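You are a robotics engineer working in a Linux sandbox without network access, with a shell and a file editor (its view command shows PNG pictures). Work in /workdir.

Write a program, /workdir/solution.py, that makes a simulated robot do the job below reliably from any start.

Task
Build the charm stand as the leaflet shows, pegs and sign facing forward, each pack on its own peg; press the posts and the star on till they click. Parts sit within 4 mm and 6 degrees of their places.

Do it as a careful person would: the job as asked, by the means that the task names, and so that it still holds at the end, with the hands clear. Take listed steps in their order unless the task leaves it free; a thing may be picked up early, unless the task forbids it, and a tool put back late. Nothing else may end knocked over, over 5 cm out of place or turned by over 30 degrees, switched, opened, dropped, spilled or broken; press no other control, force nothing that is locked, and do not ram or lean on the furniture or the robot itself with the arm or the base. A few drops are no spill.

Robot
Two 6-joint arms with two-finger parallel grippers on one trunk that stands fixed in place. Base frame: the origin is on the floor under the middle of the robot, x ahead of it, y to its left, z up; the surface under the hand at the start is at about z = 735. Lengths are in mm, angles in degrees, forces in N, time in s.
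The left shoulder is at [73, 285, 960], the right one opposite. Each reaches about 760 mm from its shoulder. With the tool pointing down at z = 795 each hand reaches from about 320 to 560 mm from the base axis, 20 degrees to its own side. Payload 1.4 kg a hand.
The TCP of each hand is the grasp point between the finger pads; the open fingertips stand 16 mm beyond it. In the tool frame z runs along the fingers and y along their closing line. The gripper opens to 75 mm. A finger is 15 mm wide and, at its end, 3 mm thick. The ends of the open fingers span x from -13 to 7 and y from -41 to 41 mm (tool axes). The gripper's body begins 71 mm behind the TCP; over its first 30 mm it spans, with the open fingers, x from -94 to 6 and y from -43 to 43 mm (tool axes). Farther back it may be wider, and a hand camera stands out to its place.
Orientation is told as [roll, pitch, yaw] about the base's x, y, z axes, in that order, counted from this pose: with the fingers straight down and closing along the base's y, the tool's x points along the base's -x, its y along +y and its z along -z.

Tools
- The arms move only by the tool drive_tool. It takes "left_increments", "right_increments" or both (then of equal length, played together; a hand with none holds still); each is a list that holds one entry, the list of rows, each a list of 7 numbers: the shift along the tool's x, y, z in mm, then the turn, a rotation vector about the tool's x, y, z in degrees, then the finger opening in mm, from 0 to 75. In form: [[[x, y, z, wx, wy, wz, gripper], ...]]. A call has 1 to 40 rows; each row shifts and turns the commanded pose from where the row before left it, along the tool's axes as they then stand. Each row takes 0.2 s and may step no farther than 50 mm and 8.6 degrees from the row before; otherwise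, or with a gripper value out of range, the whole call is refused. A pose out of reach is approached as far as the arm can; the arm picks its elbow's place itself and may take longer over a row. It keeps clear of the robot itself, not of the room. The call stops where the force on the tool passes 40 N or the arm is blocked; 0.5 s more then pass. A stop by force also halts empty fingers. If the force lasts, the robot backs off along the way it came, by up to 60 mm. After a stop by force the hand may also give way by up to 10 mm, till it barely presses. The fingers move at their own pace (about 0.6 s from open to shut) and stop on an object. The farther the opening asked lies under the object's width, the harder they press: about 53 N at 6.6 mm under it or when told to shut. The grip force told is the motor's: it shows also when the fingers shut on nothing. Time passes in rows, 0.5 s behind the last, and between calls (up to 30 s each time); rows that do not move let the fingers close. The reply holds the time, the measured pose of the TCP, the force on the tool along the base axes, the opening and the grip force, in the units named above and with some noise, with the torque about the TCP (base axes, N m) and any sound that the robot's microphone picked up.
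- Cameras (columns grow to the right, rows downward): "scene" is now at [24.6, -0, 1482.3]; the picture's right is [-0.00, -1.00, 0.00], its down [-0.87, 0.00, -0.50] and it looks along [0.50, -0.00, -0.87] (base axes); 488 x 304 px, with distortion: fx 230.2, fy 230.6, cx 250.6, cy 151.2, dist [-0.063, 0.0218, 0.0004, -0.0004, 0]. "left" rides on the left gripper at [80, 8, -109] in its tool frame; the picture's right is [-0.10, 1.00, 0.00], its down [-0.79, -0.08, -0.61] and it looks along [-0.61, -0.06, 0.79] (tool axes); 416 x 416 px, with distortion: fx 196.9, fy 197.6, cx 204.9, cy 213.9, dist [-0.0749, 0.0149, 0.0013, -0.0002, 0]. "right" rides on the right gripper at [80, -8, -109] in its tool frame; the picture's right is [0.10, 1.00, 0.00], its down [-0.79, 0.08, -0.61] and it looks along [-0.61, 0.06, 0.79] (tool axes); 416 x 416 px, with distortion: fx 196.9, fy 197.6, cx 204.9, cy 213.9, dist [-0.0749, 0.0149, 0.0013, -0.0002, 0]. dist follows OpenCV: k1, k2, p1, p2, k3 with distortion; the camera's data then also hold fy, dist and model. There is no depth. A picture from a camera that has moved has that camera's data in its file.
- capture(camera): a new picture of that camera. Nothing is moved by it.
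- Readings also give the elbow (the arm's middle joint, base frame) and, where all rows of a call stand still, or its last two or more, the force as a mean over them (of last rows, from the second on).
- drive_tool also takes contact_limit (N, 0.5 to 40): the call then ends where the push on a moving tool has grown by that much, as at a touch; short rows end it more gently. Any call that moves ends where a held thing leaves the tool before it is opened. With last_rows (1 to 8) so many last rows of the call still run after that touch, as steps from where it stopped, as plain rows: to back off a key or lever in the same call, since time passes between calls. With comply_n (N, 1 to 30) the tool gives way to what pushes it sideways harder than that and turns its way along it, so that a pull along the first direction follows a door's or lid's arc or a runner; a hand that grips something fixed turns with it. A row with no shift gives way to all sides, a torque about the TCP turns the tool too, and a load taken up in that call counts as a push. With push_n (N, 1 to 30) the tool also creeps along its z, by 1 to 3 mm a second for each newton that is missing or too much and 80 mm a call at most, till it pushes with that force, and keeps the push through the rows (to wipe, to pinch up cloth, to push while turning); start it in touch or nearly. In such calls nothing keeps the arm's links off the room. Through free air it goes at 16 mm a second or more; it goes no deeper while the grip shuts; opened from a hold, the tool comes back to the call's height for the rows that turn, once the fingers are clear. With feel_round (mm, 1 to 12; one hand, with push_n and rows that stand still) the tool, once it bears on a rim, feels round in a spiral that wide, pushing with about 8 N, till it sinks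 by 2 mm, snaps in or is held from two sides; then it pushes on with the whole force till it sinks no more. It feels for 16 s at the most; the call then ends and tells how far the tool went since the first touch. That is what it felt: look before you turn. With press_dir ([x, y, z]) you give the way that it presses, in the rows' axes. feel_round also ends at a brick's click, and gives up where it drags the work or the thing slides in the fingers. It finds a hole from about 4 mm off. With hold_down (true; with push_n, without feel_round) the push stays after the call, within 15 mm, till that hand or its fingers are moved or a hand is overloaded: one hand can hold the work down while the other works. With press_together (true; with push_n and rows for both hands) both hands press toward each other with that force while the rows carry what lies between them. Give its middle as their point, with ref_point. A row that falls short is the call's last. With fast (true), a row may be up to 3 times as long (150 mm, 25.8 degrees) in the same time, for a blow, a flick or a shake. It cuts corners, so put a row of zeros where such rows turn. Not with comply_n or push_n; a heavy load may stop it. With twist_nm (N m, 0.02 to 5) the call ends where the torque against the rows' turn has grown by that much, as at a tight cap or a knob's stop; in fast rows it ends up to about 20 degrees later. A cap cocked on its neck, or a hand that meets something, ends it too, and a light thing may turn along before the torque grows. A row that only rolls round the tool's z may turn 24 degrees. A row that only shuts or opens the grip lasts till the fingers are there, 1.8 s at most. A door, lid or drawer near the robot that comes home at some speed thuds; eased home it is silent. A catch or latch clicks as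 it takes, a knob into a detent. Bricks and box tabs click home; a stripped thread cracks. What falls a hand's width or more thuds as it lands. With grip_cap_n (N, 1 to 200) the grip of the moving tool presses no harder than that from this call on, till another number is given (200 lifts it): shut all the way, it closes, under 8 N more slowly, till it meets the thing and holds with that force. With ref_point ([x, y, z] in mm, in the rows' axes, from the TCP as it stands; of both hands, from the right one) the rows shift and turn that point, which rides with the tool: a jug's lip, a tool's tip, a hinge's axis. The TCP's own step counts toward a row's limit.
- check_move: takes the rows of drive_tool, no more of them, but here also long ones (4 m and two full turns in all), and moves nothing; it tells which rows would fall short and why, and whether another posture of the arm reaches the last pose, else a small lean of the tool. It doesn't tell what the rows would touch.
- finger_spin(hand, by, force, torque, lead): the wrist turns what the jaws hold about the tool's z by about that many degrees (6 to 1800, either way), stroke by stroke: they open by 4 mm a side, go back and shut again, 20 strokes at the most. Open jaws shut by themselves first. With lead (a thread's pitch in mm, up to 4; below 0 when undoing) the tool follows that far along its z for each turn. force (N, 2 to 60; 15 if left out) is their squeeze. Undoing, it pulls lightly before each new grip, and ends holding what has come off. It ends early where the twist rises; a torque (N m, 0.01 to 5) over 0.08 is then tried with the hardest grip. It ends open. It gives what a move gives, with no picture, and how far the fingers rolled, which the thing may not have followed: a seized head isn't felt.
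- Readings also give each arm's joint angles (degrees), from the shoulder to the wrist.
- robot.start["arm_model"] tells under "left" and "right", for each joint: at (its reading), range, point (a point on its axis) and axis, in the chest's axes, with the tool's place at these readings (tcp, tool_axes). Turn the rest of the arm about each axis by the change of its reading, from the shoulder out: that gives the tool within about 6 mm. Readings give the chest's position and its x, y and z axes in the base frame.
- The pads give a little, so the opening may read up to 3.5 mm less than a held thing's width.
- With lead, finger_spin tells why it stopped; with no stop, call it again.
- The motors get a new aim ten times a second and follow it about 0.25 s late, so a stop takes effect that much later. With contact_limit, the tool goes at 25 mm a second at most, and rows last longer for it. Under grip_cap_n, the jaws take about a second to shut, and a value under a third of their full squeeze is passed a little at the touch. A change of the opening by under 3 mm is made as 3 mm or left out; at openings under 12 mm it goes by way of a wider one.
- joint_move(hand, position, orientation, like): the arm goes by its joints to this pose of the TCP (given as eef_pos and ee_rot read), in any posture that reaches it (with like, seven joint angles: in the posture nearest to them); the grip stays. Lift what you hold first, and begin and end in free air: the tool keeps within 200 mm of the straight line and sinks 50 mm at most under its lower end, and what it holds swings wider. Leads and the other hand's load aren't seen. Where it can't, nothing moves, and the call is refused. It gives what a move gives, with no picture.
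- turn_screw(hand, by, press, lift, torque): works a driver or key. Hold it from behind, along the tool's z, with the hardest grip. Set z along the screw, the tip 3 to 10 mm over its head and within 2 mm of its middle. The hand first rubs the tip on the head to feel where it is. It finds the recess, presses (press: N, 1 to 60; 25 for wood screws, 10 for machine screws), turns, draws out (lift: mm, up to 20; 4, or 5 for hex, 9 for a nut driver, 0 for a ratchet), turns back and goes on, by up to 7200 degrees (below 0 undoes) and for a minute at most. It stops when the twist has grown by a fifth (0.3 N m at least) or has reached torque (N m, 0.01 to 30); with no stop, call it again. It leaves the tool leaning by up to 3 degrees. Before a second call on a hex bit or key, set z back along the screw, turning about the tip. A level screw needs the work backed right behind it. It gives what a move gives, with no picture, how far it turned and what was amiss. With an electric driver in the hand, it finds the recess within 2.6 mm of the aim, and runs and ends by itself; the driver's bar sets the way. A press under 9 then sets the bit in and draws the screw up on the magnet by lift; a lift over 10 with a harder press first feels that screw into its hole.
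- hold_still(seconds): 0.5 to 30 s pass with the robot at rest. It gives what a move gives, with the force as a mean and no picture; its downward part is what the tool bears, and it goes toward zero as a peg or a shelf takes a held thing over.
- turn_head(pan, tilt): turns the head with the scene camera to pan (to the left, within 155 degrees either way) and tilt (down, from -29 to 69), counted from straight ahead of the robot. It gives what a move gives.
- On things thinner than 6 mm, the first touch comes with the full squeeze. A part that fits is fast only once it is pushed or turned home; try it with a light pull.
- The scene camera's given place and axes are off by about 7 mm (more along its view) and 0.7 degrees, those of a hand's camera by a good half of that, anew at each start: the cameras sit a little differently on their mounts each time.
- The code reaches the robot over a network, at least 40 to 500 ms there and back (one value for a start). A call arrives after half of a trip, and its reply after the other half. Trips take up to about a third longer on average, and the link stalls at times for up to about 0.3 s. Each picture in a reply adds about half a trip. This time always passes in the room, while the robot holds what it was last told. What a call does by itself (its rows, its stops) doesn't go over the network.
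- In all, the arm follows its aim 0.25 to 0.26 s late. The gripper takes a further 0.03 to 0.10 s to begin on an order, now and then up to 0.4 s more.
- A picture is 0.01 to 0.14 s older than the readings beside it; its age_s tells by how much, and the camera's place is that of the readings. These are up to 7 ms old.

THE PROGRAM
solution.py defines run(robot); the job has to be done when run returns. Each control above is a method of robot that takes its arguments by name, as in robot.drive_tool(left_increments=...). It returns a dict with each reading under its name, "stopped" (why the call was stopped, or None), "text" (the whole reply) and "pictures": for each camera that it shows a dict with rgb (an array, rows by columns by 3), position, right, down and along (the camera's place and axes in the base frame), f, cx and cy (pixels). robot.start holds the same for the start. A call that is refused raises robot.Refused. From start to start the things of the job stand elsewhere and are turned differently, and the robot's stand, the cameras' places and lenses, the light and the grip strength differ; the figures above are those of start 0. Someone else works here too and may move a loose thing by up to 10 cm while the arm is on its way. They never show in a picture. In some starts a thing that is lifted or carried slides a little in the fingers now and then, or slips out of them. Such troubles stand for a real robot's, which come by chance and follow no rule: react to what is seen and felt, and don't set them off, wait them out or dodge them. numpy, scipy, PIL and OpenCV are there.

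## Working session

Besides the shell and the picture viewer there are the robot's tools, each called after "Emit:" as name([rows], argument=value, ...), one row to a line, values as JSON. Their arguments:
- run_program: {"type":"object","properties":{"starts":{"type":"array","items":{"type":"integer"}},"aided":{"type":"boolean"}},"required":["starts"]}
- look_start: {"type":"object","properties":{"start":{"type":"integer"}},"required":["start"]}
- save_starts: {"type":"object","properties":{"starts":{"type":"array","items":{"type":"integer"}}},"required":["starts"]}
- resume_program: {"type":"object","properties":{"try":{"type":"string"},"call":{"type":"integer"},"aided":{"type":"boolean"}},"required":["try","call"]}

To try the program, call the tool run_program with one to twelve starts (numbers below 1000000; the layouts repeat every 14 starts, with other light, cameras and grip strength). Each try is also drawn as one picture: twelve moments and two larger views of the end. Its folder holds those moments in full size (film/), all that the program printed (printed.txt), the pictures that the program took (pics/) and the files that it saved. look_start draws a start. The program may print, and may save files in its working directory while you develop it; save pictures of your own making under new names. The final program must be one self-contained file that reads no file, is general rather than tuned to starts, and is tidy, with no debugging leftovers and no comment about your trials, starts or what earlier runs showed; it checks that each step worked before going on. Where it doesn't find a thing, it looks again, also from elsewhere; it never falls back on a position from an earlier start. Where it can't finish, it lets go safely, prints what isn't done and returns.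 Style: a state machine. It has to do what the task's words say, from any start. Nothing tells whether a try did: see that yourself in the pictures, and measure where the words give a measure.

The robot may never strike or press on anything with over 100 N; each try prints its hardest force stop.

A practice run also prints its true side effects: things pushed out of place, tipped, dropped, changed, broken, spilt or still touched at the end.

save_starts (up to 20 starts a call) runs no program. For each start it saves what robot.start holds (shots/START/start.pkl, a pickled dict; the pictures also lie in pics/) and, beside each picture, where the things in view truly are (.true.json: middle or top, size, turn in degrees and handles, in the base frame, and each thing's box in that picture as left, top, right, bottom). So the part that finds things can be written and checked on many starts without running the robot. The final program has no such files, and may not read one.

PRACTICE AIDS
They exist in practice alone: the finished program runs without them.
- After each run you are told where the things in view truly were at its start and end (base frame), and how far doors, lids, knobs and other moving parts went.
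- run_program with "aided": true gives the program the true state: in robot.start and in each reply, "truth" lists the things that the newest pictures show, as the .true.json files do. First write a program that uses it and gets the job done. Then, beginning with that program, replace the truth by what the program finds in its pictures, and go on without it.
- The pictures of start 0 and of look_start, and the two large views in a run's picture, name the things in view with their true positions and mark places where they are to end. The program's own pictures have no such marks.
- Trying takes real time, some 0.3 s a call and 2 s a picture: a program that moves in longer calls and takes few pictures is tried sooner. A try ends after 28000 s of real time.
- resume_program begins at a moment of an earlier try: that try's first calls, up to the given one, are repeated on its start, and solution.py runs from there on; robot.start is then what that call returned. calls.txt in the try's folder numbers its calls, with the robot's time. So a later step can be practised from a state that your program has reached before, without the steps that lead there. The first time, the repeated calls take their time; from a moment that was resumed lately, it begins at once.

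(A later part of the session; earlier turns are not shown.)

```bash
cd /workdir && cat src/a_base.py
```

```text
"""Builds the charm stand: posts, rails, packs, sign and star, in the leaflet's order.

A Kalman filter holds the errors of the arms and cameras and the pose of every part. It is fed by
fitting the parts' edges to each picture. Grips and paths are planned against that belief, and a
state machine takes each part through pick, seat and check.

Lengths are in mm and angles in degrees; a twist is a shift and a rotation vector in radians.
A part's frame has its origin under its middle, x to its back, y to the robot's left and z up.
"""
import itertools
from collections import namedtuple

import cv2
import numpy as np
from scipy.spatial import ConvexHull
from scipy.spatial.transform import Rotation

TABLE = 735.0
DEG = np.pi / 180
X, Y, Z = np.eye(3)


# ---------------------------------------------------------------- geometry

def pose(shift=(0, 0, 0), turn=(0, 0, 0)):
    """Pose from a shift and a rotation vector in degrees."""
    m = np.eye(4)
    m[:3, :3] = cv2.Rodrigues(np.asarray(turn, float) * DEG)[0]
    m[:3, 3] = shift
    return m


def frame(x, y, z, origin=(0, 0, 0)):
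    m = np.eye(4)
    m[:3] = np.array([x, y, z, origin], float).T
    return m


def inv(m):
    return np.linalg.inv(m)


def place(m, points):
    """Points under one pose or a stack of poses."""
    points = np.asarray(points, float)
    shift = m[..., :3, 3] if points.ndim == 1 else m[..., None, :3, 3]
    return points @ np.swapaxes(m[..., :3, :3], -1, -2) + shift


def unit(v):
    return v / np.maximum(np.linalg.norm(v, axis=-1, keepdims=True), 1e-9)


def twisted(m, twist):
    return m @ pose(twist[:3], twist[3:] / DEG)


def twist_between(a, b):
    d = inv(a) @ b
    return np.r_[d[:3, 3], Rotation.from_matrix(d[:3, :3]).as_rotvec()]


def apart(a, b):
    """Distance and angle between two poses."""
    twist = twist_between(a, b)
    return np.linalg.norm(twist[:3]), np.linalg.norm(twist[3:]) / DEG


def line(a, b, step=10.0):
    """Poses on the straight way from a to b, both included."""
    twist = twist_between(a, b)
    count = int(max(np.linalg.norm(twist[:3]), 150 * np.linalg.norm(twist[3:])) / step) + 2
    return np.array([twisted(a, twist * t) for t in np.linspace(0, 1, count)])


def adjoint(m):
    r = m[:3, :3]
    return np.block([[r, np.cross(m[:3, 3], r.T).T], [np.zeros((3, 3)), r]])


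def spread(shift, turn):
    """Covariance of a twist from its standard deviations in mm and degrees."""
    return np.diag(np.r_[np.ones(3) * shift, np.ones(3) * turn * DEG] ** 2)


def yaw_of(m):
    return np.arctan2(m[1, 0] - m[0, 1], m[0, 0] + m[1, 1]) / DEG


def turns_about(axis, angles):
    return Rotation.from_rotvec(np.outer(angles, axis) * DEG).as_matrix()


# ---------------------------------------------------------------- arm kinematics

SIDES = {'left': 1, 'right': -1}
JOINT_LOW = np.array([-148, -88, 14, -88, 2, -118.0])
JOINT_HIGH = np.array([173, 118, 175, 88, 178, 118.0])
JOINT_ZERO = np.array([0, 0, 90, 0, 90, 0.0])
LINK_MASSES = [(1.24, (80, 0, 1092)), (0.85, (200, 0, 1278)), (0.46, (385, 0, 1290)),
               (0.35, (410, 0, 1288)), (0.65, (485, 0, 1280))]
FINGERS_DOWN = frame(-X, Y, -Z)

Posture = namedtuple('Posture', 'tool points axes weight')


def forward(hand, joints):
    """Tool pose, joint axes and gravity torques (N m) for rows of joint angles."""
    side = SIDES[hand]
    joints = np.atleast_2d(joints)
    across = 300 * side * Y
    pivots = np.array([(60, 0, 919), (80, 0, 960), (80, 0, 1224), (325, 0, 1284), (399, 0, 1284),
                       (434, 0, 1284)]) + across
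    link = np.tile(np.eye(4), (len(joints), 1, 1))
    points, axes, links = [], [], []
    for pivot, axis, angles in zip(pivots, (-side * Z, Y, Y, Y, side * Z, -side * X), (joints - JOINT_ZERO).T):
        points.append(place(link, pivot))
        axes.append(link[:, :3, :3] @ axis)
        step = np.tile(np.eye(4), (len(joints), 1, 1))
        step[:, :3, :3] = turns_about(axis, angles)
        step[:, :3, 3] = pivot - step[:, :3, :3] @ pivot
        link = link @ step
        links.append(link)
    points, axes = np.stack(points, 1), np.stack(axes, 1)
    weight = np.zeros((len(joints), 6))
    for i, (mass, centre) in enumerate(LINK_MASSES, 2):
        lever = place(links[i - 1], centre + across)[:, None] - points[:, :i]
        weight[:, :i] += (np.cross(lever, -9.81e-3 * mass * Z) * axes[:, :i]).sum(2)
    return Posture(link @ frame(-Z, Y, X, np.array([565.3, 0, 1240]) + across), points, axes, weight)


def inverse(hand, tools):
    """Joint angles for a stack of tool poses; the elbow is straight where a pose is out of reach."""
    side = SIDES[hand]
    tools = np.reshape(tools, (-1, 4, 4))
    x, z = tools[:, :3, 0], tools[:, :3, 2]
    wrist = tools[:, :3, 3] - 166.3 * z - 44 * x - (60, 300 * side, 960)
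    azimuth = np.arctan2(wrist[:, 1], wrist[:, 0])
    out = np.c_[np.cos(azimuth), np.sin(azimuth), 0 * azimuth]
    left = np.cross(Z, out)
    swing = np.arcsin(np.clip((z * left).sum(1), -1, 1))
    pitch = np.arctan2(-z[:, 2], (z * out).sum(1))
    under = -out * np.sin(pitch)[:, None] - Z * np.cos(pitch)[:, None]
    roll = np.arctan2((x * np.cross(z, under)).sum(1), (x * under).sum(1))
    ahead = np.hypot(wrist[:, 0], wrist[:, 1]) - 20 - 74 * np.cos(pitch)
    above = wrist[:, 2] + 74 * np.sin(pitch)
    upper, fore = 264.0, np.hypot(245, 60)
    bend = np.arccos(np.clip((ahead ** 2 + above ** 2 - upper ** 2 - fore ** 2) / (2 * upper * fore), -1, 1))
    shoulder = np.arctan2(ahead, above) - np.arctan2(fore * np.sin(bend), upper + fore * np.cos(bend))
    elbow = bend + np.arctan2(60, 245)
    flex = (pitch - shoulder - elbow + 1.5 * np.pi) % (2 * np.pi) - np.pi
    return np.c_[-side * azimuth, shoulder, elbow, flex, np.pi / 2 + side * swing, -side * roll] / DEG


def joint_room(joints):
    """Degrees left to the nearest joint limit; a nearly straight elbow counts as one."""
    room = np.minimum(joints - JOINT_LOW, JOINT_HIGH - joints)
    room[..., 2] = np.minimum(room[..., 2], (joints[..., 2] - JOINT_LOW[2] - 8) / 2)
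    return room.min(-1)


# ---------------------------------------------------------------- bodies

FRONT = frame(-Y, Z, -X)
MOST_PLANES = 14


def rectangle(a, b, x=0.0, y=0.0):
    return np.array([(-a, -b), (a, -b), (a, b), (-a, b)]) / 2 + (x, y)


def circle(radius, count=12):
    angles = np.arange(count) * 2 * np.pi / count
    return np.c_[np.cos(angles), np.sin(angles)] * radius * 1.017


def at_height(outline, z):
    return np.c_[outline, np.full(len(outline), z)]


class Body:
    """Convex pieces, with the edges and the spots of colour that a camera can find on them."""

    def __init__(self):
        self.pieces, self.corners, self.rims, self.edges, self.spots = [], [], [], [], []

    def edge(self, a, b, normal, other_normal, rounded=False):
        self.edges.append(np.r_[a, b, normal, other_normal, rounded])

    def loft(self, low, high):
        """A convex piece between two outlines with as many corners each."""
        corners = np.r_[low, high]
        planes = np.unique(ConvexHull(corners).equations.round(4), axis=0)
        self.pieces.append(np.resize(planes, (MOST_PLANES, 4)))
        self.corners.append(corners)
        for a, b in zip(np.r_[low, high, low], np.r_[np.roll(low, 1, 0), np.roll(high, 1, 0), high]):
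            self.rims.append(np.linspace(a, b, int(np.linalg.norm(b - a) / 6) + 2))
        return self

    def block(self, outline, low, high, where=np.eye(4)):
        return self.loft(place(where, at_height(outline, low)), place(where, at_height(outline, high)))

    def prism(self, outline, low, high, where=np.eye(4), rounded=False, based=True):
        """A piece whose edges show; `based` tells whether those round its base do."""
        outline = np.array(outline, float)
        sides = np.roll(outline, -1, 0) - outline
        normals = unit(at_height(sides[:, ::-1] * (1, -1), 0)) @ where[:3, :3].T
        bottom, top = place(where, at_height(outline, low)), place(where, at_height(outline, high))
        for i, normal in enumerate(normals):
            j = (i + 1) % len(outline)
            if based:
                self.edge(bottom[i], bottom[j], normal, -where[:3, 2])
            self.edge(top[i], top[j], normal, where[:3, 2])
            self.edge(bottom[i], top[i], normal, normals[i - 1], rounded)
        return self.block(outline[ConvexHull(outline).vertices], low, high, where)

    def outline(self, outline, where):
        """The border of a label or a hole in a face."""
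        corners = place(where, at_height(outline, 0))
        for a, b in zip(corners, np.roll(corners, 1, 0)):
            self.edge(a, b, where[:3, 2], where[:3, 2])
        return self

    def colour(self, xs, ys, zs):
        """A grid of points inside the body that show its colour from any side."""
        self.spots += list(itertools.product(xs, ys, zs))
        return self

    def done(self):
        self.pieces, self.edges, self.spots = np.array(self.pieces), np.array(self.edges), np.array(self.spots, float)
        self.rims = np.unique(np.vstack(self.rims).round(2), axis=0)
        self.centre = (self.rims.min(0) + self.rims.max(0)) / 2
        self.radius = np.linalg.norm(self.rims - self.centre, axis=1).max()
        return self

    def distance(self, points):
        """How far points in the body's frame lie outside it (at least)."""
        return (np.tensordot(points, self.pieces[..., :3], (-1, -1)) + self.pieces[..., 3]).max(-1).min(-1)


FOOT_TOP, STUD_BACK, STUD_APART = 18.0, 22.0, 112.0
POST_SHOULDER, POST_TOP, RAIL_TOP, SIGN_TOP = 66.0, 94.0, 14.0, 36.0
PEG_APART, PEG_HEIGHT, PEG_TIP, PEG_RADIUS = 66.0, 9.0, -53.0, 2.3
HOLE_TOP = 61.2


def foot_body():
    body = Body().prism(rectangle(98.7, 259), 0, 17.3).colour((-35, 0, 35), np.linspace(-115, 115, 7), [12])
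    for side in (-1, 1):
        body.prism(rectangle(10, 10, STUD_BACK, side * STUD_APART), 17.3, 30.8)
    return body.done()


def post_body():
    body = Body().prism(rectangle(21.8, 21.8), 0, 65.8).prism(rectangle(10, 10), 65.8, 92.5)
    return body.colour((-5, 5), (-5, 5), (8, 24, 42, 58)).colour([0], [0], (74, 86)).done()


def rail_body():
    body = Body().prism(rectangle(22, 250), 0, RAIL_TOP).colour((-3, 3), np.linspace(-94, 94, 9), [10])
    for side in (-1, 1):
        body.outline(rectangle(11.4, 11.4, 0, side * STUD_APART), pose(RAIL_TOP * Z))
        body.outline(rectangle(11.4, 11.4, 0, side * STUD_APART), pose(turn=180 * X))
    for y in (-PEG_APART, 0, PEG_APART):
        body.prism(circle(PEG_RADIUS), 11, -PEG_TIP, pose((0, y, PEG_HEIGHT)) @ FRONT, rounded=True, based=False)
    return body.done()


def sign_body():
    body = Body().prism(rectangle(20, 250), 0, SIGN_TOP).prism(circle(2.7), SIGN_TOP, 43.7, rounded=True)
    return body.colour([0], np.linspace(-115, 115, 9), (6, 31)).done()


def pack_body():
    tab = [(-20, 42), (20, 42), (20, 61), (15, 66), (-15, 66), (-20, 61)]
    hole = [(-5.7, 48), (5.7, 48), (8.7, 52.5), (0, HOLE_TOP), (-8.7, 52.5)]
    body = Body().prism(rectangle(18, 40), 0, 42).prism(tab, -1.3, 1.3, FRONT)
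    body.outline(rectangle(34, 34, 0, 21.2), pose(-9 * X) @ FRONT)
    body.outline(hole, pose(-1.3 * X) @ FRONT).outline(hole, pose(1.3 * X, 180 * Z) @ FRONT)
    return body.colour([0], (-14, 14), (46, 53, 60)).colour((-5, 5), (-12, 0, 12), [41]).colour([-8], [0], [21]).done()


def star_body():
    angles = np.pi / 2 + np.arange(10) * np.pi / 5
    star = np.c_[np.cos(angles), np.sin(angles)] * np.tile([17, 9.2], 5)[:, None] + (0, 21.5)
    body = Body().prism(circle(10), 0, 11.7, rounded=True).prism(star, -4, 4, FRONT)
    return body.colour([0], (-6, 0, 6), (5, 16, 24)).colour([0], [0], [31]).done()


def leaflet_body():
    sheet = pose(turn=27 * Y) @ FRONT
    body = Body().outline(rectangle(420, 297, 0, 148.5), sheet)
    body.block([(0, 0), (193, 0), (135, 264.6)], -210, 210, frame(X, Z, -Y))
    body.spots = list(place(sheet, [(u, v, 0) for u in np.linspace(-195, 195, 7) for v in np.linspace(15, 280, 6)]))
    return body.done()


BODIES = {'foot': foot_body(), 'post': post_body(), 'rail': rail_body(), 'sign': sign_body(),
          'pack': pack_body(), 'star': star_body(), 'leaflet': leaflet_body()}
PLATFORM = Body().block(rectangle(120, 880, 108), TABLE, 852).done()

CAMERA_MOUNTS = {'left': pose((80.4, 7.8, -109.3), (-28.45, -31.39, 91.76)),
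                 'right': pose((80.3, -7.8, -109.6), (-30.56, -27.74, 81.1))}
FINGER_OUTLINES = [[(6.4, 2.6, 16.0), (6.6, 7.4, -12.3), (6.8, 23.7, -51.8)],
                   [(-3.8, -0.05, 16.1), (-17.2, -0.2, 0.4), (-62.3, 3.1, -48.0)]]
FINGER_SECTIONS = [(16, -3.8, 2.6), (-12.3, -29, 7.4), (-52, -66, 24), (-71, -90, 28)]
GRIPPERS = {}


def gripper_body(hand, opening):
    """Fingers, housing, wrist and camera in the tool's frame."""
    key = hand, round(opening)
    if key not in GRIPPERS:
        body = Body()
        for side in (-1, 1):
            def outward(points):
                return (np.array(points, float) + key[1] / 2 * Y) * (1, side, 1)

            sections = [outward([(6.5, 0, z), (6.5, thick, z), (back, thick, z), (back, 0, z)])
                        for z, back, thick in FINGER_SECTIONS]
            for low, high in zip(sections, sections[1:]):
                body.loft(low, high)
            for outline in map(outward, FINGER_OUTLINES):
                for a, b in zip(outline, outline[1:]):
                    body.edge(a + 0.1 * (b - a), b - 0.1 * (b - a), X, -X)
        body.block(rectangle(101, 88, -44), -103, -62)
        body.block(circle(36, 8) - (44, 0), -225, -103)
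        body.block(rectangle(26, 26), -24, -0.5, CAMERA_MOUNTS[hand])
        body.block(rectangle(100, 20, 35, 4 * SIDES[hand]), -130, -110)
        GRIPPERS[key] = body.done()
    return GRIPPERS[key]
```

```bash
cd /workdir && cat src/b_vision.py
```

```text
from a_base import *  # dev


# ---------------------------------------------------------------- pictures

# Each colour is a stretch in (log red/green, log blue/green), counted from the mat's colour.
COLOURS = {'mat': [(0.03, -0.04), (-0.08, 0.1)], 'white': [(0.11, -0.14), (0.15, -0.19)],
           'wood': [(0.23, -0.33), (0.42, -0.66)], 'gold': [(0.24, -0.48), (0.36, -1.0)],
           'yellow': [(0.28, -0.65), (0.42, -2.0)], 'red': [(0.85, 0.02), (1.9, 0.2)],
           'pink': [(0.32, -0.03), (0.75, 0.08)], 'purple': [(0.22, 0.2), (0.55, 0.65)],
           'blue': [(-0.24, 0.26), (-0.9, 0.65)], 'teal': [(-0.25, -0.13), (-1.0, -0.14)],
           'green': [(-0.14, -0.33), (-0.7, -0.8)]}
DIRECTIONS = 12

Marks = namedtuple('Marks', 'points along edge weight spots share')
Fit = namedtuple('Fit', 'pose covariance edges colour share')


class Picture:
    """One camera picture, with its lens and the maps that models are scored on."""

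    def __init__(self, data):
        self.focal = np.array([data['f'], data.get('fy', data['f'])])
        self.middle = np.array([data['cx'], data['cy']])
        self.lens = np.array(data['dist'], float)
        u, _, v = np.linalg.svd(np.array([data['right'], data['down'], data['along']]).T)
        self.given = frame(*(u @ v).T, data['position'])
        rgb = np.asarray(data['rgb'], np.float32)
        self.size = np.array(rgb.shape[1::-1])
        self.light = 255 * (rgb / 255) ** 2.2
        self.log = np.log(rgb + 10)
        self.chroma = cv2.GaussianBlur(self.log[..., [0, 2]] - self.log[..., [1]], (0, 0), 0.6)
        self.mat = None
        self.maps = {}

    def project(self, points):
        depth = np.maximum(points[..., 2], 1e-3)
        x, y = points[..., 0] / depth, points[..., 1] / depth
        r2 = np.minimum(x * x + y * y, 4)
        k1, k2, p1, p2, k3 = self.lens
        gain = 1 + r2 * (k1 + r2 * (k2 + r2 * k3))
        return np.stack([x * gain + 2 * p1 * x * y + p2 * (r2 + 2 * x * x),
                         y * gain + p1 * (r2 + 2 * y * y) + 2 * p2 * x * y], -1) * self.focal + self.middle

    def on_plane(self, camera, pixels, z):
        """Where the pixels' rays meet the level plane at that height; far away if they don't."""
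        flat = (np.asarray(pixels, float) - self.middle) / self.focal
        rays = at_height(cv2.undistortPoints(flat[:, None], np.eye(3), self.lens)[:, 0], 1) @ camera[:3, :3].T
        return camera[:3, 3] + rays * (abs(camera[2, 3] - z) / np.maximum(-rays[:, 2], 1e-3))[:, None]

    def shows(self, points):
        pixels = self.project(points)
        return (points[:, 2] > 20) & (pixels > 4).all(1) & (pixels < self.size - 5).all(1)

    def lookup(self, layers, pixels, layer=0, outside=0.25):
        at = np.round(pixels).astype(int)
        inside = (at >= 0).all(-1) & (at < self.size).all(-1)
        at = np.clip(at, 0, self.size - 1)
        return np.where(inside, layers[layer, at[..., 1], at[..., 0]], outside)

    def edge_maps(self, blur):
        """For each direction, how clearly an edge lies across it (0 to 1)."""
        if 'edges' not in self.maps:
            grey = self.log.mean(2, keepdims=True)
            smooth = cv2.GaussianBlur(0.6 * grey + 1.6 * (self.log - grey), (0, 0), 0.7)
            dx, dy = cv2.Sobel(smooth, -1, 1, 0) / 8, cv2.Sobel(smooth, -1, 0, 1) / 8
            xx, xy, yy = (dx * dx).sum(2), (dx * dy).sum(2), (dy * dy).sum(2)
            self.maps['edges'] = []
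            for angle in np.arange(DIRECTIONS, dtype=np.float32) * np.float32(np.pi / DIRECTIONS):
                c, s = np.cos(angle), np.sin(angle)
                power = np.maximum(xx * c * c + 2 * xy * c * s + yy * s * s, 0)
                power *= (power / (xx + yy + 1e-9)) ** 6
                self.maps['edges'].append(power / (power + 0.035 ** 2))
        if blur not in self.maps:
            layers = np.array([cv2.GaussianBlur(layer, (0, 0), blur) for layer in self.maps['edges']])
            self.maps[blur] = np.minimum(layers * (1 + blur ** 2 / 2) ** 0.5, 1)
        return self.maps[blur]

    def colour_map(self, colour, blur=0.5):
        """How well each pixel agrees with a colour, against the colour that suits it best (0 to 1)."""
        if 'misfits' not in self.maps:
            chroma, misfits = self.chroma - self.mat.astype(np.float32), {}
            for name, ends in COLOURS.items():
                a, b = np.float32(ends)
                t = np.clip((chroma - a) @ (b - a) / ((b - a) @ (b - a)), 0, 1)
                misfits[name] = np.linalg.norm(chroma - a - t[..., None] * (b - a), axis=2)
            least = np.min(list(misfits.values()), 0)
            self.maps['misfits'] = {name: misfit - least for name, misfit in misfits.items()}
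        if (colour, blur) not in self.maps:
            agreement = np.exp(-(self.maps['misfits'][colour] / 0.09) ** 2)
            self.maps[colour, blur] = cv2.GaussianBlur(agreement, (0, 0), blur)[None]
        return self.maps[colour, blur]

    def nearest_edges(self, pixels, normals, reach):
        """Offset along each normal to the edge found there, and that edge's contrast."""
        steps = np.arange(-reach - 1, reach + 1.01, 0.5)
        profile = 0
        for aside in (-1, 0, 1):
            at = (pixels + aside * normals[:, ::-1] * (-1, 1))[:, None] + normals[:, None] * steps[:, None]
            profile = profile + cv2.remap(self.light, np.float32(at), None, cv2.INTER_CUBIC,
                                          borderMode=cv2.BORDER_REPLICATE) / 3
        slope = np.linalg.norm(profile[:, 3:] - profile[:, :-3], axis=2) / 1.5
        slope = slope / np.sqrt(np.maximum(profile.mean((1, 2)), 8) / 60)[:, None]
        steps = (steps[3:] + steps[:-3])[1:-1] / 2
        before, here, after = slope[:, :-2], slope[:, 1:-1], slope[:, 2:]
        merit = ((here >= before) & (here > after)) * np.minimum(here, 15) * np.exp(-0.5 * (steps / (0.6 * reach)) ** 2)
        best = np.arange(len(pixels)), merit.argmax(1)
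        a, b, c = before[best], here[best], after[best]
        found = merit[best] > 0
        return found * (steps[best[1]] + 0.25 * (a - c) / np.minimum(a - 2 * b + c, -1e-6)), found * b


def screens(body, seen_from, grow=0.0):
    """A body's pieces as planes in a camera's frame, for telling what they hide."""
    planes = body.pieces @ inv(seen_from)
    planes[..., 3] -= grow
    return planes


def hidden(points, planes):
    if not len(planes) or not len(points):
        return np.zeros(len(points), bool)
    rate = np.tensordot(points, planes[..., :3], (1, 2))
    crossing = -planes[..., 3] / np.where(abs(rate) < 1e-9, 1e-9, rate)
    enter = np.where(rate < 0, crossing, 0).max(2)
    leave = np.where(rate >= 0, crossing, 1).min(2)
    return (np.maximum(enter, 0) < np.minimum(leave, 1)).any(1)


def visible_marks(picture, body, seen, others, step):
    """Points on the body's edges, `step` pixels apart, and its spots, as far as the camera sees them."""
    a, b, normal, other_normal, rounded = np.split(body.edges, [3, 6, 9, 12], 1)
    view = inv(seen)[:3, 3] - (a + b) / 2
    facing, other_facing = (normal * view).sum(1), (other_normal * view).sum(1)
    outline = facing * other_facing < 0
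    shown = np.where(rounded[:, 0] > 0, outline, np.maximum(facing, other_facing) > 0)
    length = np.linalg.norm(picture.project(place(seen, a)) - picture.project(place(seen, b)), axis=1)
    counts = np.clip(np.round(length / step), 1, 80).astype(int) * shown
    edge = np.repeat(np.arange(len(counts)), counts)
    fraction = (np.arange(len(edge)) - np.repeat(np.cumsum(counts) - counts, counts) + 0.5) / counts[edge]
    points = a[edge] + (b - a)[edge] * fraction[:, None]
    own = ~hidden(place(seen, points), screens(body, seen, -0.15))
    points, edge = points[own], edge[own]
    weight = np.where(outline[edge], 1.0, 0.4) * np.minimum(length / np.maximum(counts, 1) / step, 1)[edge]
    spots = body.spots.reshape(-1, 3)
    every = place(seen, np.r_[points, spots])
    clear = picture.shows(every)
    clear[clear] = ~hidden(every[clear], others)
    clear, clear_spots = clear[:len(points)], clear[len(points):]
    return Marks(points[clear], unit(b - a)[edge[clear]], edge[clear], weight[clear], spots[clear_spots],
                 weight[clear].sum() / max(weight.sum(), 1e-6))


def pixel_motion(picture, seen, points):
    """Pixels of points on a body, and how they change with a twist of that body."""
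    pixels = picture.project(place(seen, points))
    shift = np.stack([picture.project(place(seen, points + 0.01 * axis)) - pixels for axis in np.eye(3)], -1) / 0.01
    return pixels, np.concatenate([shift, np.cross(points[:, None], shift)], -1)


def edge_normals(picture, seen, marks):
    along = picture.project(place(seen, marks.points + 0.1 * marks.along)) - picture.project(place(seen, marks.points))
    return unit(along)[:, ::-1] * (1, -1)


def agreement(picture, colour, marks, normals, pixels, blur):
    """Edge and colour scores for sets of pixels, which hold the edge points first and then the spots."""
    count = len(marks.points)
    direction = np.round(np.arctan2(normals[:, 1], normals[:, 0]) / np.pi * DIRECTIONS).astype(int) % DIRECTIONS
    edges = picture.lookup(picture.edge_maps(blur), pixels[..., :count, :], direction) @ marks.weight / marks.weight.sum()
    if not len(marks.spots):
        return edges, np.full_like(edges, 0.5)
    return edges, picture.lookup(picture.colour_map(colour, blur), pixels[..., count:, :]).mean(-1)


def search_pose(picture, colour, marks, seen, covariance, random):
    """The best twist of the body within its uncertainty, by shrinking clouds of samples."""
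    pixels, motion = pixel_motion(picture, seen, np.r_[marks.points, marks.spots])
    root = np.linalg.cholesky(covariance)
    motion = motion @ root
    doubt = np.linalg.norm(motion, axis=(1, 2)).mean()
    if doubt < 0.8:
        return np.zeros(6)
    normals = edge_normals(picture, seen, marks)
    cloud = random.normal(size=(int(np.clip(300 * doubt, 400, 4000)), 6))
    for blur in [b for b in (4.0, 4.0, 2.5, 2.5, 1.5, 1.5, 0.7, 0.7) if b < max(doubt / 1.5, 1.6)]:
        edges, hue = agreement(picture, colour, marks, normals, pixels + np.tensordot(cloud, motion, (1, 2)), blur)
        best = cloud[np.argsort(0.003 * (cloud ** 2).sum(1) - edges - 0.4 * hue)[:30]]
        cloud = np.r_[best, np.repeat(best, 16, 0) + random.normal(size=(480, 6)) * min(0.8 * blur / doubt, 0.5)]
    return root @ best[0]


def fit_body(picture, body, colour, seen, covariance, others, random):
    """Fits a body to a picture from its expected pose in the camera's frame; None if too little shows."""
    size = picture.focal[0] * body.radius / np.linalg.norm(place(seen, body.centre))
    marks = visible_marks(picture, body, seen, others, np.clip(size / 12, 2, 8))
    if marks.weight.sum() < 6:
        return None
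    twist = search_pose(picture, colour, marks, seen, covariance, random)
    prior = np.linalg.inv(covariance)
    for reach in (3, 2, 1.5, 1.5):
        fitted = twisted(seen, twist)
        marks = visible_marks(picture, body, fitted, others, 2)
        if marks.weight.sum() < 6:
            return None
        pixels, motion = pixel_motion(picture, fitted, marks.points)
        normals = edge_normals(picture, fitted, marks)
        offsets, contrast = picture.nearest_edges(pixels, normals, reach)
        slope = np.einsum('ni,nij->nj', normals, motion)
        shared_error = 0.15 ** 2 + 0.2 ** 2 * (slope[:, :3] ** 2).sum(1)
        change = np.zeros(6)
        for _ in range(4):
            misfit = (offsets - slope @ change) / (reach / 4)
            weight = marks.weight ** 0.5 * contrast ** 2 / (contrast ** 2 + 36) / (1 + misfit ** 2) ** 2 / 0.4 ** 2
            if reach < 2:
                weight /= 1 + shared_error * np.bincount(marks.edge, weight)[marks.edge]
            information = prior + slope.T @ (slope * weight[:, None])
            change = np.linalg.solve(information, slope.T @ (weight * offsets) - prior @ twist)
        twist = twist_between(seen, twisted(fitted, change))
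    fitted = twisted(seen, twist)
    pixels = picture.project(place(fitted, np.r_[marks.points, marks.spots]))
    return Fit(fitted, np.linalg.inv(information), *agreement(picture, colour, marks, normals, pixels, 0.7), marks.share)


def merit(fit):
    return -1.0 if fit is None else fit.edges + 0.4 * fit.colour


def convincing(fit):
    return fit is not None and fit.edges > 0.3 and fit.colour > 0.3 and merit(fit) > 0.6


def rough_places(picture, camera, body, colour, rests, others, taken, inside):
    """Likely poses of a body that rests on the table in one of the given ways, best first."""
    rows, columns = np.nonzero((picture.colour_map(colour, 1.0)[0] > 0.45) & ~taken)
    if not len(rows):
        return []
    free = np.float32(~taken)[None]
    found = []
    for rest, yaws in rests:
        middle = place(rest, body.spots.mean(0))
        cell = np.clip(body.radius / 20, 3, 10)
        seeds = picture.on_plane(camera, np.c_[columns, rows], TABLE + middle[2])
        seeds = np.unique(np.round(seeds[inside(seeds), :2] / cell), axis=0) * cell
        tiles = np.unique(seeds // 150, axis=0, return_inverse=True)[1].ravel()
        for tile, yaw in itertools.product(np.unique(tiles), yaws):
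            spots = at_height(seeds[tiles == tile], TABLE)
            centre = spots.mean(0)
            turned = pose(centre, yaw * Z) @ pose(-middle * (1, 1, 0)) @ rest
            seen = inv(camera) @ turned
            size = picture.focal[0] * body.radius / np.linalg.norm(seen[:3, 3])
            marks = visible_marks(picture, body, seen, [], max(size / 6, 2.5))
            if marks.weight.sum() < 4:
                continue
            points = place(seen, np.r_[marks.points, marks.spots]) + ((spots - centre) @ camera[:3, :3])[:, None]
            pixels = picture.project(points)
            edges, hue = agreement(picture, colour, marks, edge_normals(picture, seen, marks), pixels, 1.5)
            score = edges + 0.6 * hue - 0.25 * (1 - picture.lookup(free, pixels).mean(-1))
            found += [(score[i], pose(spots[i] - centre) @ turned) for i in np.argsort(-score)[:3]]
    found.sort(key=lambda entry: -entry[0])
    chosen = []
    for _, candidate in found[:150]:
        near = [apart(candidate, other) for other in chosen]
        if not any(d < 6 and a < 20 for d, a in near) and sum(d < 15 for d, _ in near) < 4:
            chosen.append(candidate)
            if len(chosen) == 10:
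                break
    return chosen
```

```bash
cd /workdir && cat src/c_belief.py
```

```text
from b_vision import *  # dev


# ---------------------------------------------------------------- belief

# Standard deviations of what makes an arm's true pose differ from its readings.
ARM_DOUBTS = {'offset': [0.5, 0.7, 1.3, 3.5, 1.5, 2.5],             # joint zeros
              'wander': [0.05, 0.05, 0.07, 0.15, 0.15, 0.15],       # what changes from posture to posture
              'flex': [0.01, 0.06, 0.08, 0.3, 1.0, 0.01],           # degrees per N m
              'slack': [0.25],                                      # roll, by the side that the weight pulls to
              'base': [14, 4, 4, 0.4 * DEG, 0.8 * DEG, 0.01 * DEG],
              'mount': [2.2, 2.2, 5, 0.25 * DEG, 0.25 * DEG, 0.25 * DEG]}
USUAL_FLEX = np.array([0, 0.08, 0.05, 0.45, 0, 0])
SCENE_DOUBTS = [5, 5, 9, 0.5 * DEG, 0.5 * DEG, 0.5 * DEG]
MARGIN_HIDDEN = 1.5


class Part:
    """A part and what it rides on: None for the table, a hand's name, or the foot."""

    def __init__(self, kind, colour):
        self.kind, self.colour, self.body = kind, colour, BODIES[kind]
        self.carrier, self.local = None, None
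        self.fit = None
        self.misses = 0

    def __str__(self):
        return f'{self.colour} pack' if self.kind == 'pack' else self.kind

    @property
    def loose(self):
        return self.carrier is None and self.kind not in ('foot', 'leaflet')


class Belief:
    """Kalman filter over the arms' errors, the cameras' mounts and the parts' poses."""

    def __init__(self, parts):
        self.parts = parts
        doubts = {(hand, name): values for hand in SIDES for name, values in ARM_DOUBTS.items()}
        doubts['scene'] = SCENE_DOUBTS
        doubts.update({part: [1.0] * 6 for part in parts})
        ends = np.cumsum([len(values) for values in doubts.values()])
        self.slot = {key: slice(end - len(values), end) for (key, values), end in zip(doubts.items(), ends)}
        self.state = np.zeros(ends[-1])
        self.covariance = np.diag(np.concatenate(list(doubts.values())) ** 2)
        self.joints, self.opening, self.mats = {}, {}, {}
        self.random = np.random.default_rng(0)

    def __getitem__(self, key):
        return self.state[self.slot[key]]

    def known(self):
        return [part for part in self.parts if part.local is not None]

    # -- arms

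    def bend(self, hand, joints):
        """True joint angles less their readings, with the weight's torques."""
        weight = forward(hand, joints).weight
        bend = self[hand, 'offset'] + self[hand, 'wander'] + weight * (USUAL_FLEX + self[hand, 'flex'])
        bend[:, 5] += self[hand, 'slack'] * np.tanh(weight[:, 5] / 0.05)
        return bend, weight

    def base(self, hand):
        shoulder = pose((60, 300 * SIDES[hand], 960))
        return twisted(shoulder, self[hand, 'base']) @ inv(shoulder)

    def posture(self, hand, joints):
        """Where the arm truly is at these readings."""
        true, base = forward(hand, joints + self.bend(hand, joints)[0]), self.base(hand)
        return Posture(base @ true.tool, place(base, true.points), true.axes @ base[:3, :3].T, true.weight)

    def joints_for(self, hand, tools, rough=False):
        """The readings at which the tool truly has these poses."""
        true = inverse(hand, inv(self.base(hand)) @ tools)
        joints = true - self.bend(hand, self.joints[hand] if rough else true)[0]
        return joints if rough else true - self.bend(hand, joints)[0]

    def read(self, hand, joints, opening):
        moved = np.linalg.norm(joints - self.joints.get(hand, joints))
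        self.joints[hand], self.opening[hand] = joints, opening
        if moved > 0.3:
            self.let_wander(hand, np.exp(-moved / 20))

    def let_wander(self, hand, kept):
        slot = self.slot[hand, 'wander']
        self.state[slot] *= kept
        self.covariance[slot] *= kept
        self.covariance[:, slot] *= kept
        self.covariance[slot, slot] += np.diag(np.square(ARM_DOUBTS['wander'])) * (1 - kept ** 2)

    # -- poses, each with its twist in the world per unit of the state

    def tool_slope(self, hand):
        joints = self.joints[hand]
        tool, points, axes, weight = (value[0] for value in self.posture(hand, joints))
        screws = np.c_[np.cross(points, axes), axes].T * DEG
        slope = np.zeros((6, len(self.state)))
        slope[:, self.slot[hand, 'offset']] = slope[:, self.slot[hand, 'wander']] = screws
        slope[:, self.slot[hand, 'flex']] = screws * weight
        slope[:, self.slot[hand, 'slack']] = screws[:, 5:] * np.tanh(weight[5] / 0.05)
        slope[:, self.slot[hand, 'base']] = adjoint(pose((60, 300 * SIDES[hand], 960)))
        return tool, slope

    def slope(self, thing):
        if thing is None:
            return np.eye(4), np.zeros((6, len(self.state)))
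        if thing in SIDES:
            return self.tool_slope(thing)
        carrier, slope = self.slope(thing.carrier)
        slope[:, self.slot[thing]] = adjoint(carrier @ thing.local)
        return carrier @ thing.local, slope

    def camera_slope(self, picture):
        hand = picture.camera
        carrier, slope = self.slope(hand if hand in SIDES else None)
        key, mount = ((hand, 'mount'), CAMERA_MOUNTS[hand]) if hand in SIDES else ('scene', picture.given)
        camera = twisted(carrier @ mount, self[key])
        slope[:, self.slot[key]] = adjoint(camera)
        return camera, slope

    def where(self, thing):
        if thing is None:
            return np.eye(4)
        if thing in SIDES:
            return self.posture(thing, self.joints[thing]).tool[0]
        return self.where(thing.carrier) @ thing.local

    def relation(self, reference, thing):
        """One frame seen from another, its slope (a twist in its own axes) and its covariance."""
        slope = adjoint(inv(thing[0])) @ (thing[1] - reference[1])
        return inv(reference[0]) @ thing[0], slope, slope @ self.covariance @ slope.T + spread(0.02, 0.005)

    # -- updates

    def shift(self, change):
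        self.state += change
        for part in self.known():
            part.local = twisted(part.local, self[part])
            self[part][:] = 0

    def observe(self, slope, misfit, deviations):
        cross = self.covariance @ slope.T
        gain = cross @ np.linalg.inv(slope @ cross + np.diag(np.square(deviations)))
        self.covariance -= gain @ cross.T
        self.covariance = (self.covariance + self.covariance.T) / 2
        self.shift(gain @ misfit)

    def put(self, part, carrier, local, covariance):
        """Starts a part's pose afresh."""
        slot = self.slot[part]
        part.carrier, part.local, part.misses = carrier, local, 0
        self.covariance[slot] = self.covariance[:, slot] = 0
        self.covariance[slot, slot] = covariance

    def loosen(self, part, covariance):
        self.covariance[self.slot[part], self.slot[part]] += covariance

    def hand_over(self, part, carrier):
        """Lets a part ride on something else from where it is."""
        part.local, slope, _ = self.relation(self.slope(carrier), self.slope(part))
        part.carrier = carrier
        slot = self.slot[part]
        self.covariance[slot] = slope @ self.covariance
        self.covariance[:, slot] = self.covariance @ slope.T

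    def tie(self, part, reference, local, shift, turn, axes=np.eye(4)):
        """Tells the filter that a part lies at `local` on `reference`, with these deviations along `axes`."""
        now, slope, _ = self.relation(self.slope(reference), self.slope(part))
        rows = adjoint(inv(axes))
        self.observe(rows @ slope, rows @ twist_between(now, local), np.diag(spread(shift, turn)) ** 0.5)

    # -- pictures

    def arm_screens(self, hand, camera):
        """What an arm hides from a camera."""
        true = self.posture(hand, self.joints[hand])
        own = np.linalg.norm(true.tool[0, :3, 3] - camera[:3, 3]) < 160
        planes = screens(gripper_body(hand, self.opening[hand]), inv(camera) @ true.tool[0], 1.2 if own else 12)
        if own:
            return planes[:6]
        links = Body()
        for a, b in zip(true.points[0, :4], true.points[0, 1:5]):
            z = unit(b - a)
            x = unit(np.cross(z, (0.1, 1, 0.1)))
            links.block(circle(60, 8), -45, np.linalg.norm(b - a) + 45, frame(x, np.cross(z, x), z, a))
        return np.r_[planes, np.array(links.pieces) @ camera]

    def prepare(self, data, camera_name):
        picture = Picture(data)
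        picture.camera = camera_name
        camera = self.camera_slope(picture)[0]
        picture.arms = {hand: self.arm_screens(hand, camera) for hand in SIDES}
        if camera_name not in self.mats:
            grid = np.array(list(itertools.product(range(240, 620, 12), range(-480, 400, 12), [TABLE])))
            points = place(inv(camera), grid)
            points = points[picture.shows(points)]
            pixels = picture.project(points[~hidden(points, self.others(picture, None))]).astype(int)
            self.mats[camera_name] = np.median(picture.chroma[pixels[:, 1], pixels[:, 0]], 0)
        picture.mat = self.mats[camera_name]
        return picture

    def others(self, picture, part, near=None):
        """All that may hide a part: the arms and the other parts."""
        camera = inv(self.camera_slope(picture)[0])
        planes = list(picture.arms.values())
        for other in self.known():
            seen = camera @ self.where(other)
            if other is not part and (near is None or self.in_line(seen, other.body, near, part.body)):
                planes.append(screens(other.body, seen, -0.15))
        return np.concatenate(planes)

    @staticmethod
    def in_line(seen, body, other_seen, other_body):
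        a, b = place(seen, body.centre), place(other_seen, other_body.centre)
        width = sum(np.arcsin(min((r + 15) / np.linalg.norm(c), 1)) for r, c in ((body.radius, a), (other_body.radius, b)))
        return np.arccos(np.clip(unit(a) @ unit(b), -1, 1)) < width

    def absorb(self, relate, fit):
        """Takes in a fit that was made with the prior that `relate` gives."""
        _, slope, prior = relate()
        gain = self.covariance @ slope.T @ np.linalg.inv(prior)
        self.covariance -= gain @ (prior - fit.covariance) @ gain.T
        self.covariance = (self.covariance + self.covariance.T) / 2
        for _ in range(2):
            self.shift(gain @ twist_between(relate()[0], fit.pose))

    def absorb_found(self, picture, part, fit):
        """Binds a part that `find` has found to the camera that saw it."""
        seen, slope, _ = self.relation(self.camera_slope(picture), self.slope(part))
        flat = adjoint(inv(pose(place(self.where(part), part.body.centre))) @ self.where(part))[:2]
        self.observe(flat @ slope, flat @ twist_between(seen, fit.pose), [1.5, 1.5])

    def fit_fingers(self, picture):
        """Finds how the camera sits on its hand, from the outline of the empty fingers."""
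        hand = picture.camera

        def relate():
            return self.relation(self.camera_slope(picture), self.slope(hand))

        seen, _, prior = relate()
        fit = fit_body(picture, gripper_body(hand, self.opening[hand]), None, seen, prior, [], self.random)
        if fit is not None and fit.edges > 0.5:
            self.absorb(relate, fit)
            picture.arms[hand] = self.arm_screens(hand, self.camera_slope(picture)[0])
        return fit

    def track(self, picture, part, jump=None):
        """Follows a part in a picture. With `jump`, it may have moved by that much since it was last seen."""
        def relate():
            return self.relation(self.camera_slope(picture), self.slope(part))

        seen, _, prior = relate()
        if not picture.shows(place(seen, part.body.rims[::5])).any():
            return None
        others = self.others(picture, part, seen)
        fit = fit_body(picture, part.body, part.colour, seen, prior, others, self.random)
        if jump is not None:
            wide = fit_body(picture, part.body, part.colour, seen, prior + jump, others, self.random)
            if convincing(wide):
                moved = twist_between(seen, wide.pose)
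                odd = moved @ np.linalg.solve(prior + wide.covariance, moved) > 22
                if not convincing(fit) or (odd and merit(wide) > merit(fit) + 0.005):
                    self.loosen(part, jump)
                    fit = wide
        if convincing(fit) and fit.share > 0.15:
            self.absorb(relate, fit)
            part.misses = 0
        elif fit is not None and fit.share > 0.6:
            part.misses += 1
        return fit

    def track_all(self, picture, jumps={}):
        """Follows every part in view, the large and near ones first."""
        eye = self.camera_slope(picture)[0][:3, 3]

        def prominence(part):
            size = part.body.radius / np.linalg.norm(place(self.where(part), part.body.centre) - eye)
            return part.kind == 'foot', part not in jumps, size

        for part in sorted(self.known(), key=prominence, reverse=True):
            part.fit = None if part.kind == 'leaflet' else self.track(picture, part, jumps.get(part))

    def find(self, picture, part, rests, near=None):
        """Looks all over the table (or round `near`) for a part; returns the best fit and the world pose."""
        camera = self.camera_slope(picture)[0]
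        taken = np.zeros(picture.size[::-1], np.uint8)
        for other in self.known():
            for corners in other.body.corners if other is not part else []:
                points = place(inv(camera) @ self.where(other), corners)
                if points[:, 2].min() > 10:
                    cv2.fillConvexPoly(taken, cv2.convexHull(np.int32(picture.project(points).round())), 1)
        others = self.others(picture, part)

        def inside(points):
            keep = (points[:, 0] > 150) & (points[:, 0] < 900) & (abs(points[:, 1]) < 660)
            if near is not None:
                keep &= np.linalg.norm(points[:, :2] - near[:2], axis=1) < 200
            keep[keep] = ~hidden(place(inv(camera), points[keep]), np.concatenate(list(picture.arms.values())))
            return keep

        def worth(fit):
            return merit(fit) - (0.25 * (1 - fit.share) if fit else 0)

        best = None, None
        for rough in rough_places(picture, camera, part.body, part.colour, rests, others, taken > 0, inside):
            if part.kind != 'leaflet' and any(overlap(part.body, rough, other.body, self.where(other)) > 6
                                              for other in self.known() if other is not part):
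                continue
            seen = inv(camera) @ rough
            fit = fit_body(picture, part.body, part.colour, seen, level_doubt(part, rough, 3, 6, 1.5),
                           self.others(picture, part, seen), self.random)
            if fit is not None and fit.share > 0.35 and worth(fit) > worth(best[0]):
                best = fit, level(part.body, camera @ fit.pose, rough)
        return best


def level_doubt(part, at, shift, turn, height=0.1):
    """Covariance of a twist of a part that slides and turns on the table."""
    axes = adjoint(inv(at) @ pose(place(at, part.body.centre)))
    return axes @ spread((shift, shift, height), (0.05, 0.05, turn)) @ axes.T


def level(body, at, rest):
    """The pose `rest`, slid and turned on the table to agree with `at`."""
    centre, wanted = place(rest, body.centre), place(at, body.centre)
    return pose((*wanted[:2], centre[2]), yaw_of(at @ inv(rest)) * Z) @ pose(-centre) @ rest


def gap(body, poses, other, other_pose, beyond=40.0):
    """The least distance between a body, at any of its poses, and another body; `beyond` at the most."""
    relative = inv(other_pose) @ np.reshape(poses, (-1, 4, 4))
    relative = relative[other.distance(place(relative, body.centre)) < body.radius + beyond]
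    least = beyond
    for a, b, poses in ((body, other, relative), (other, body, inv(relative))):
        points = place(poses, a.rims).reshape(-1, 3)
        points = points[((points > b.rims.min(0) - least) & (points < b.rims.max(0) + least)).all(1)]
        if len(points):
            least = min(least, b.distance(points).min())
    return least


def overlap(body, at, other, other_pose):
    """How deep two bodies would stand in each other."""
    inner = other.distance(place(inv(other_pose) @ at, body.spots)).min()
    return -min(gap(body, at, other, other_pose, 0), inner)
```

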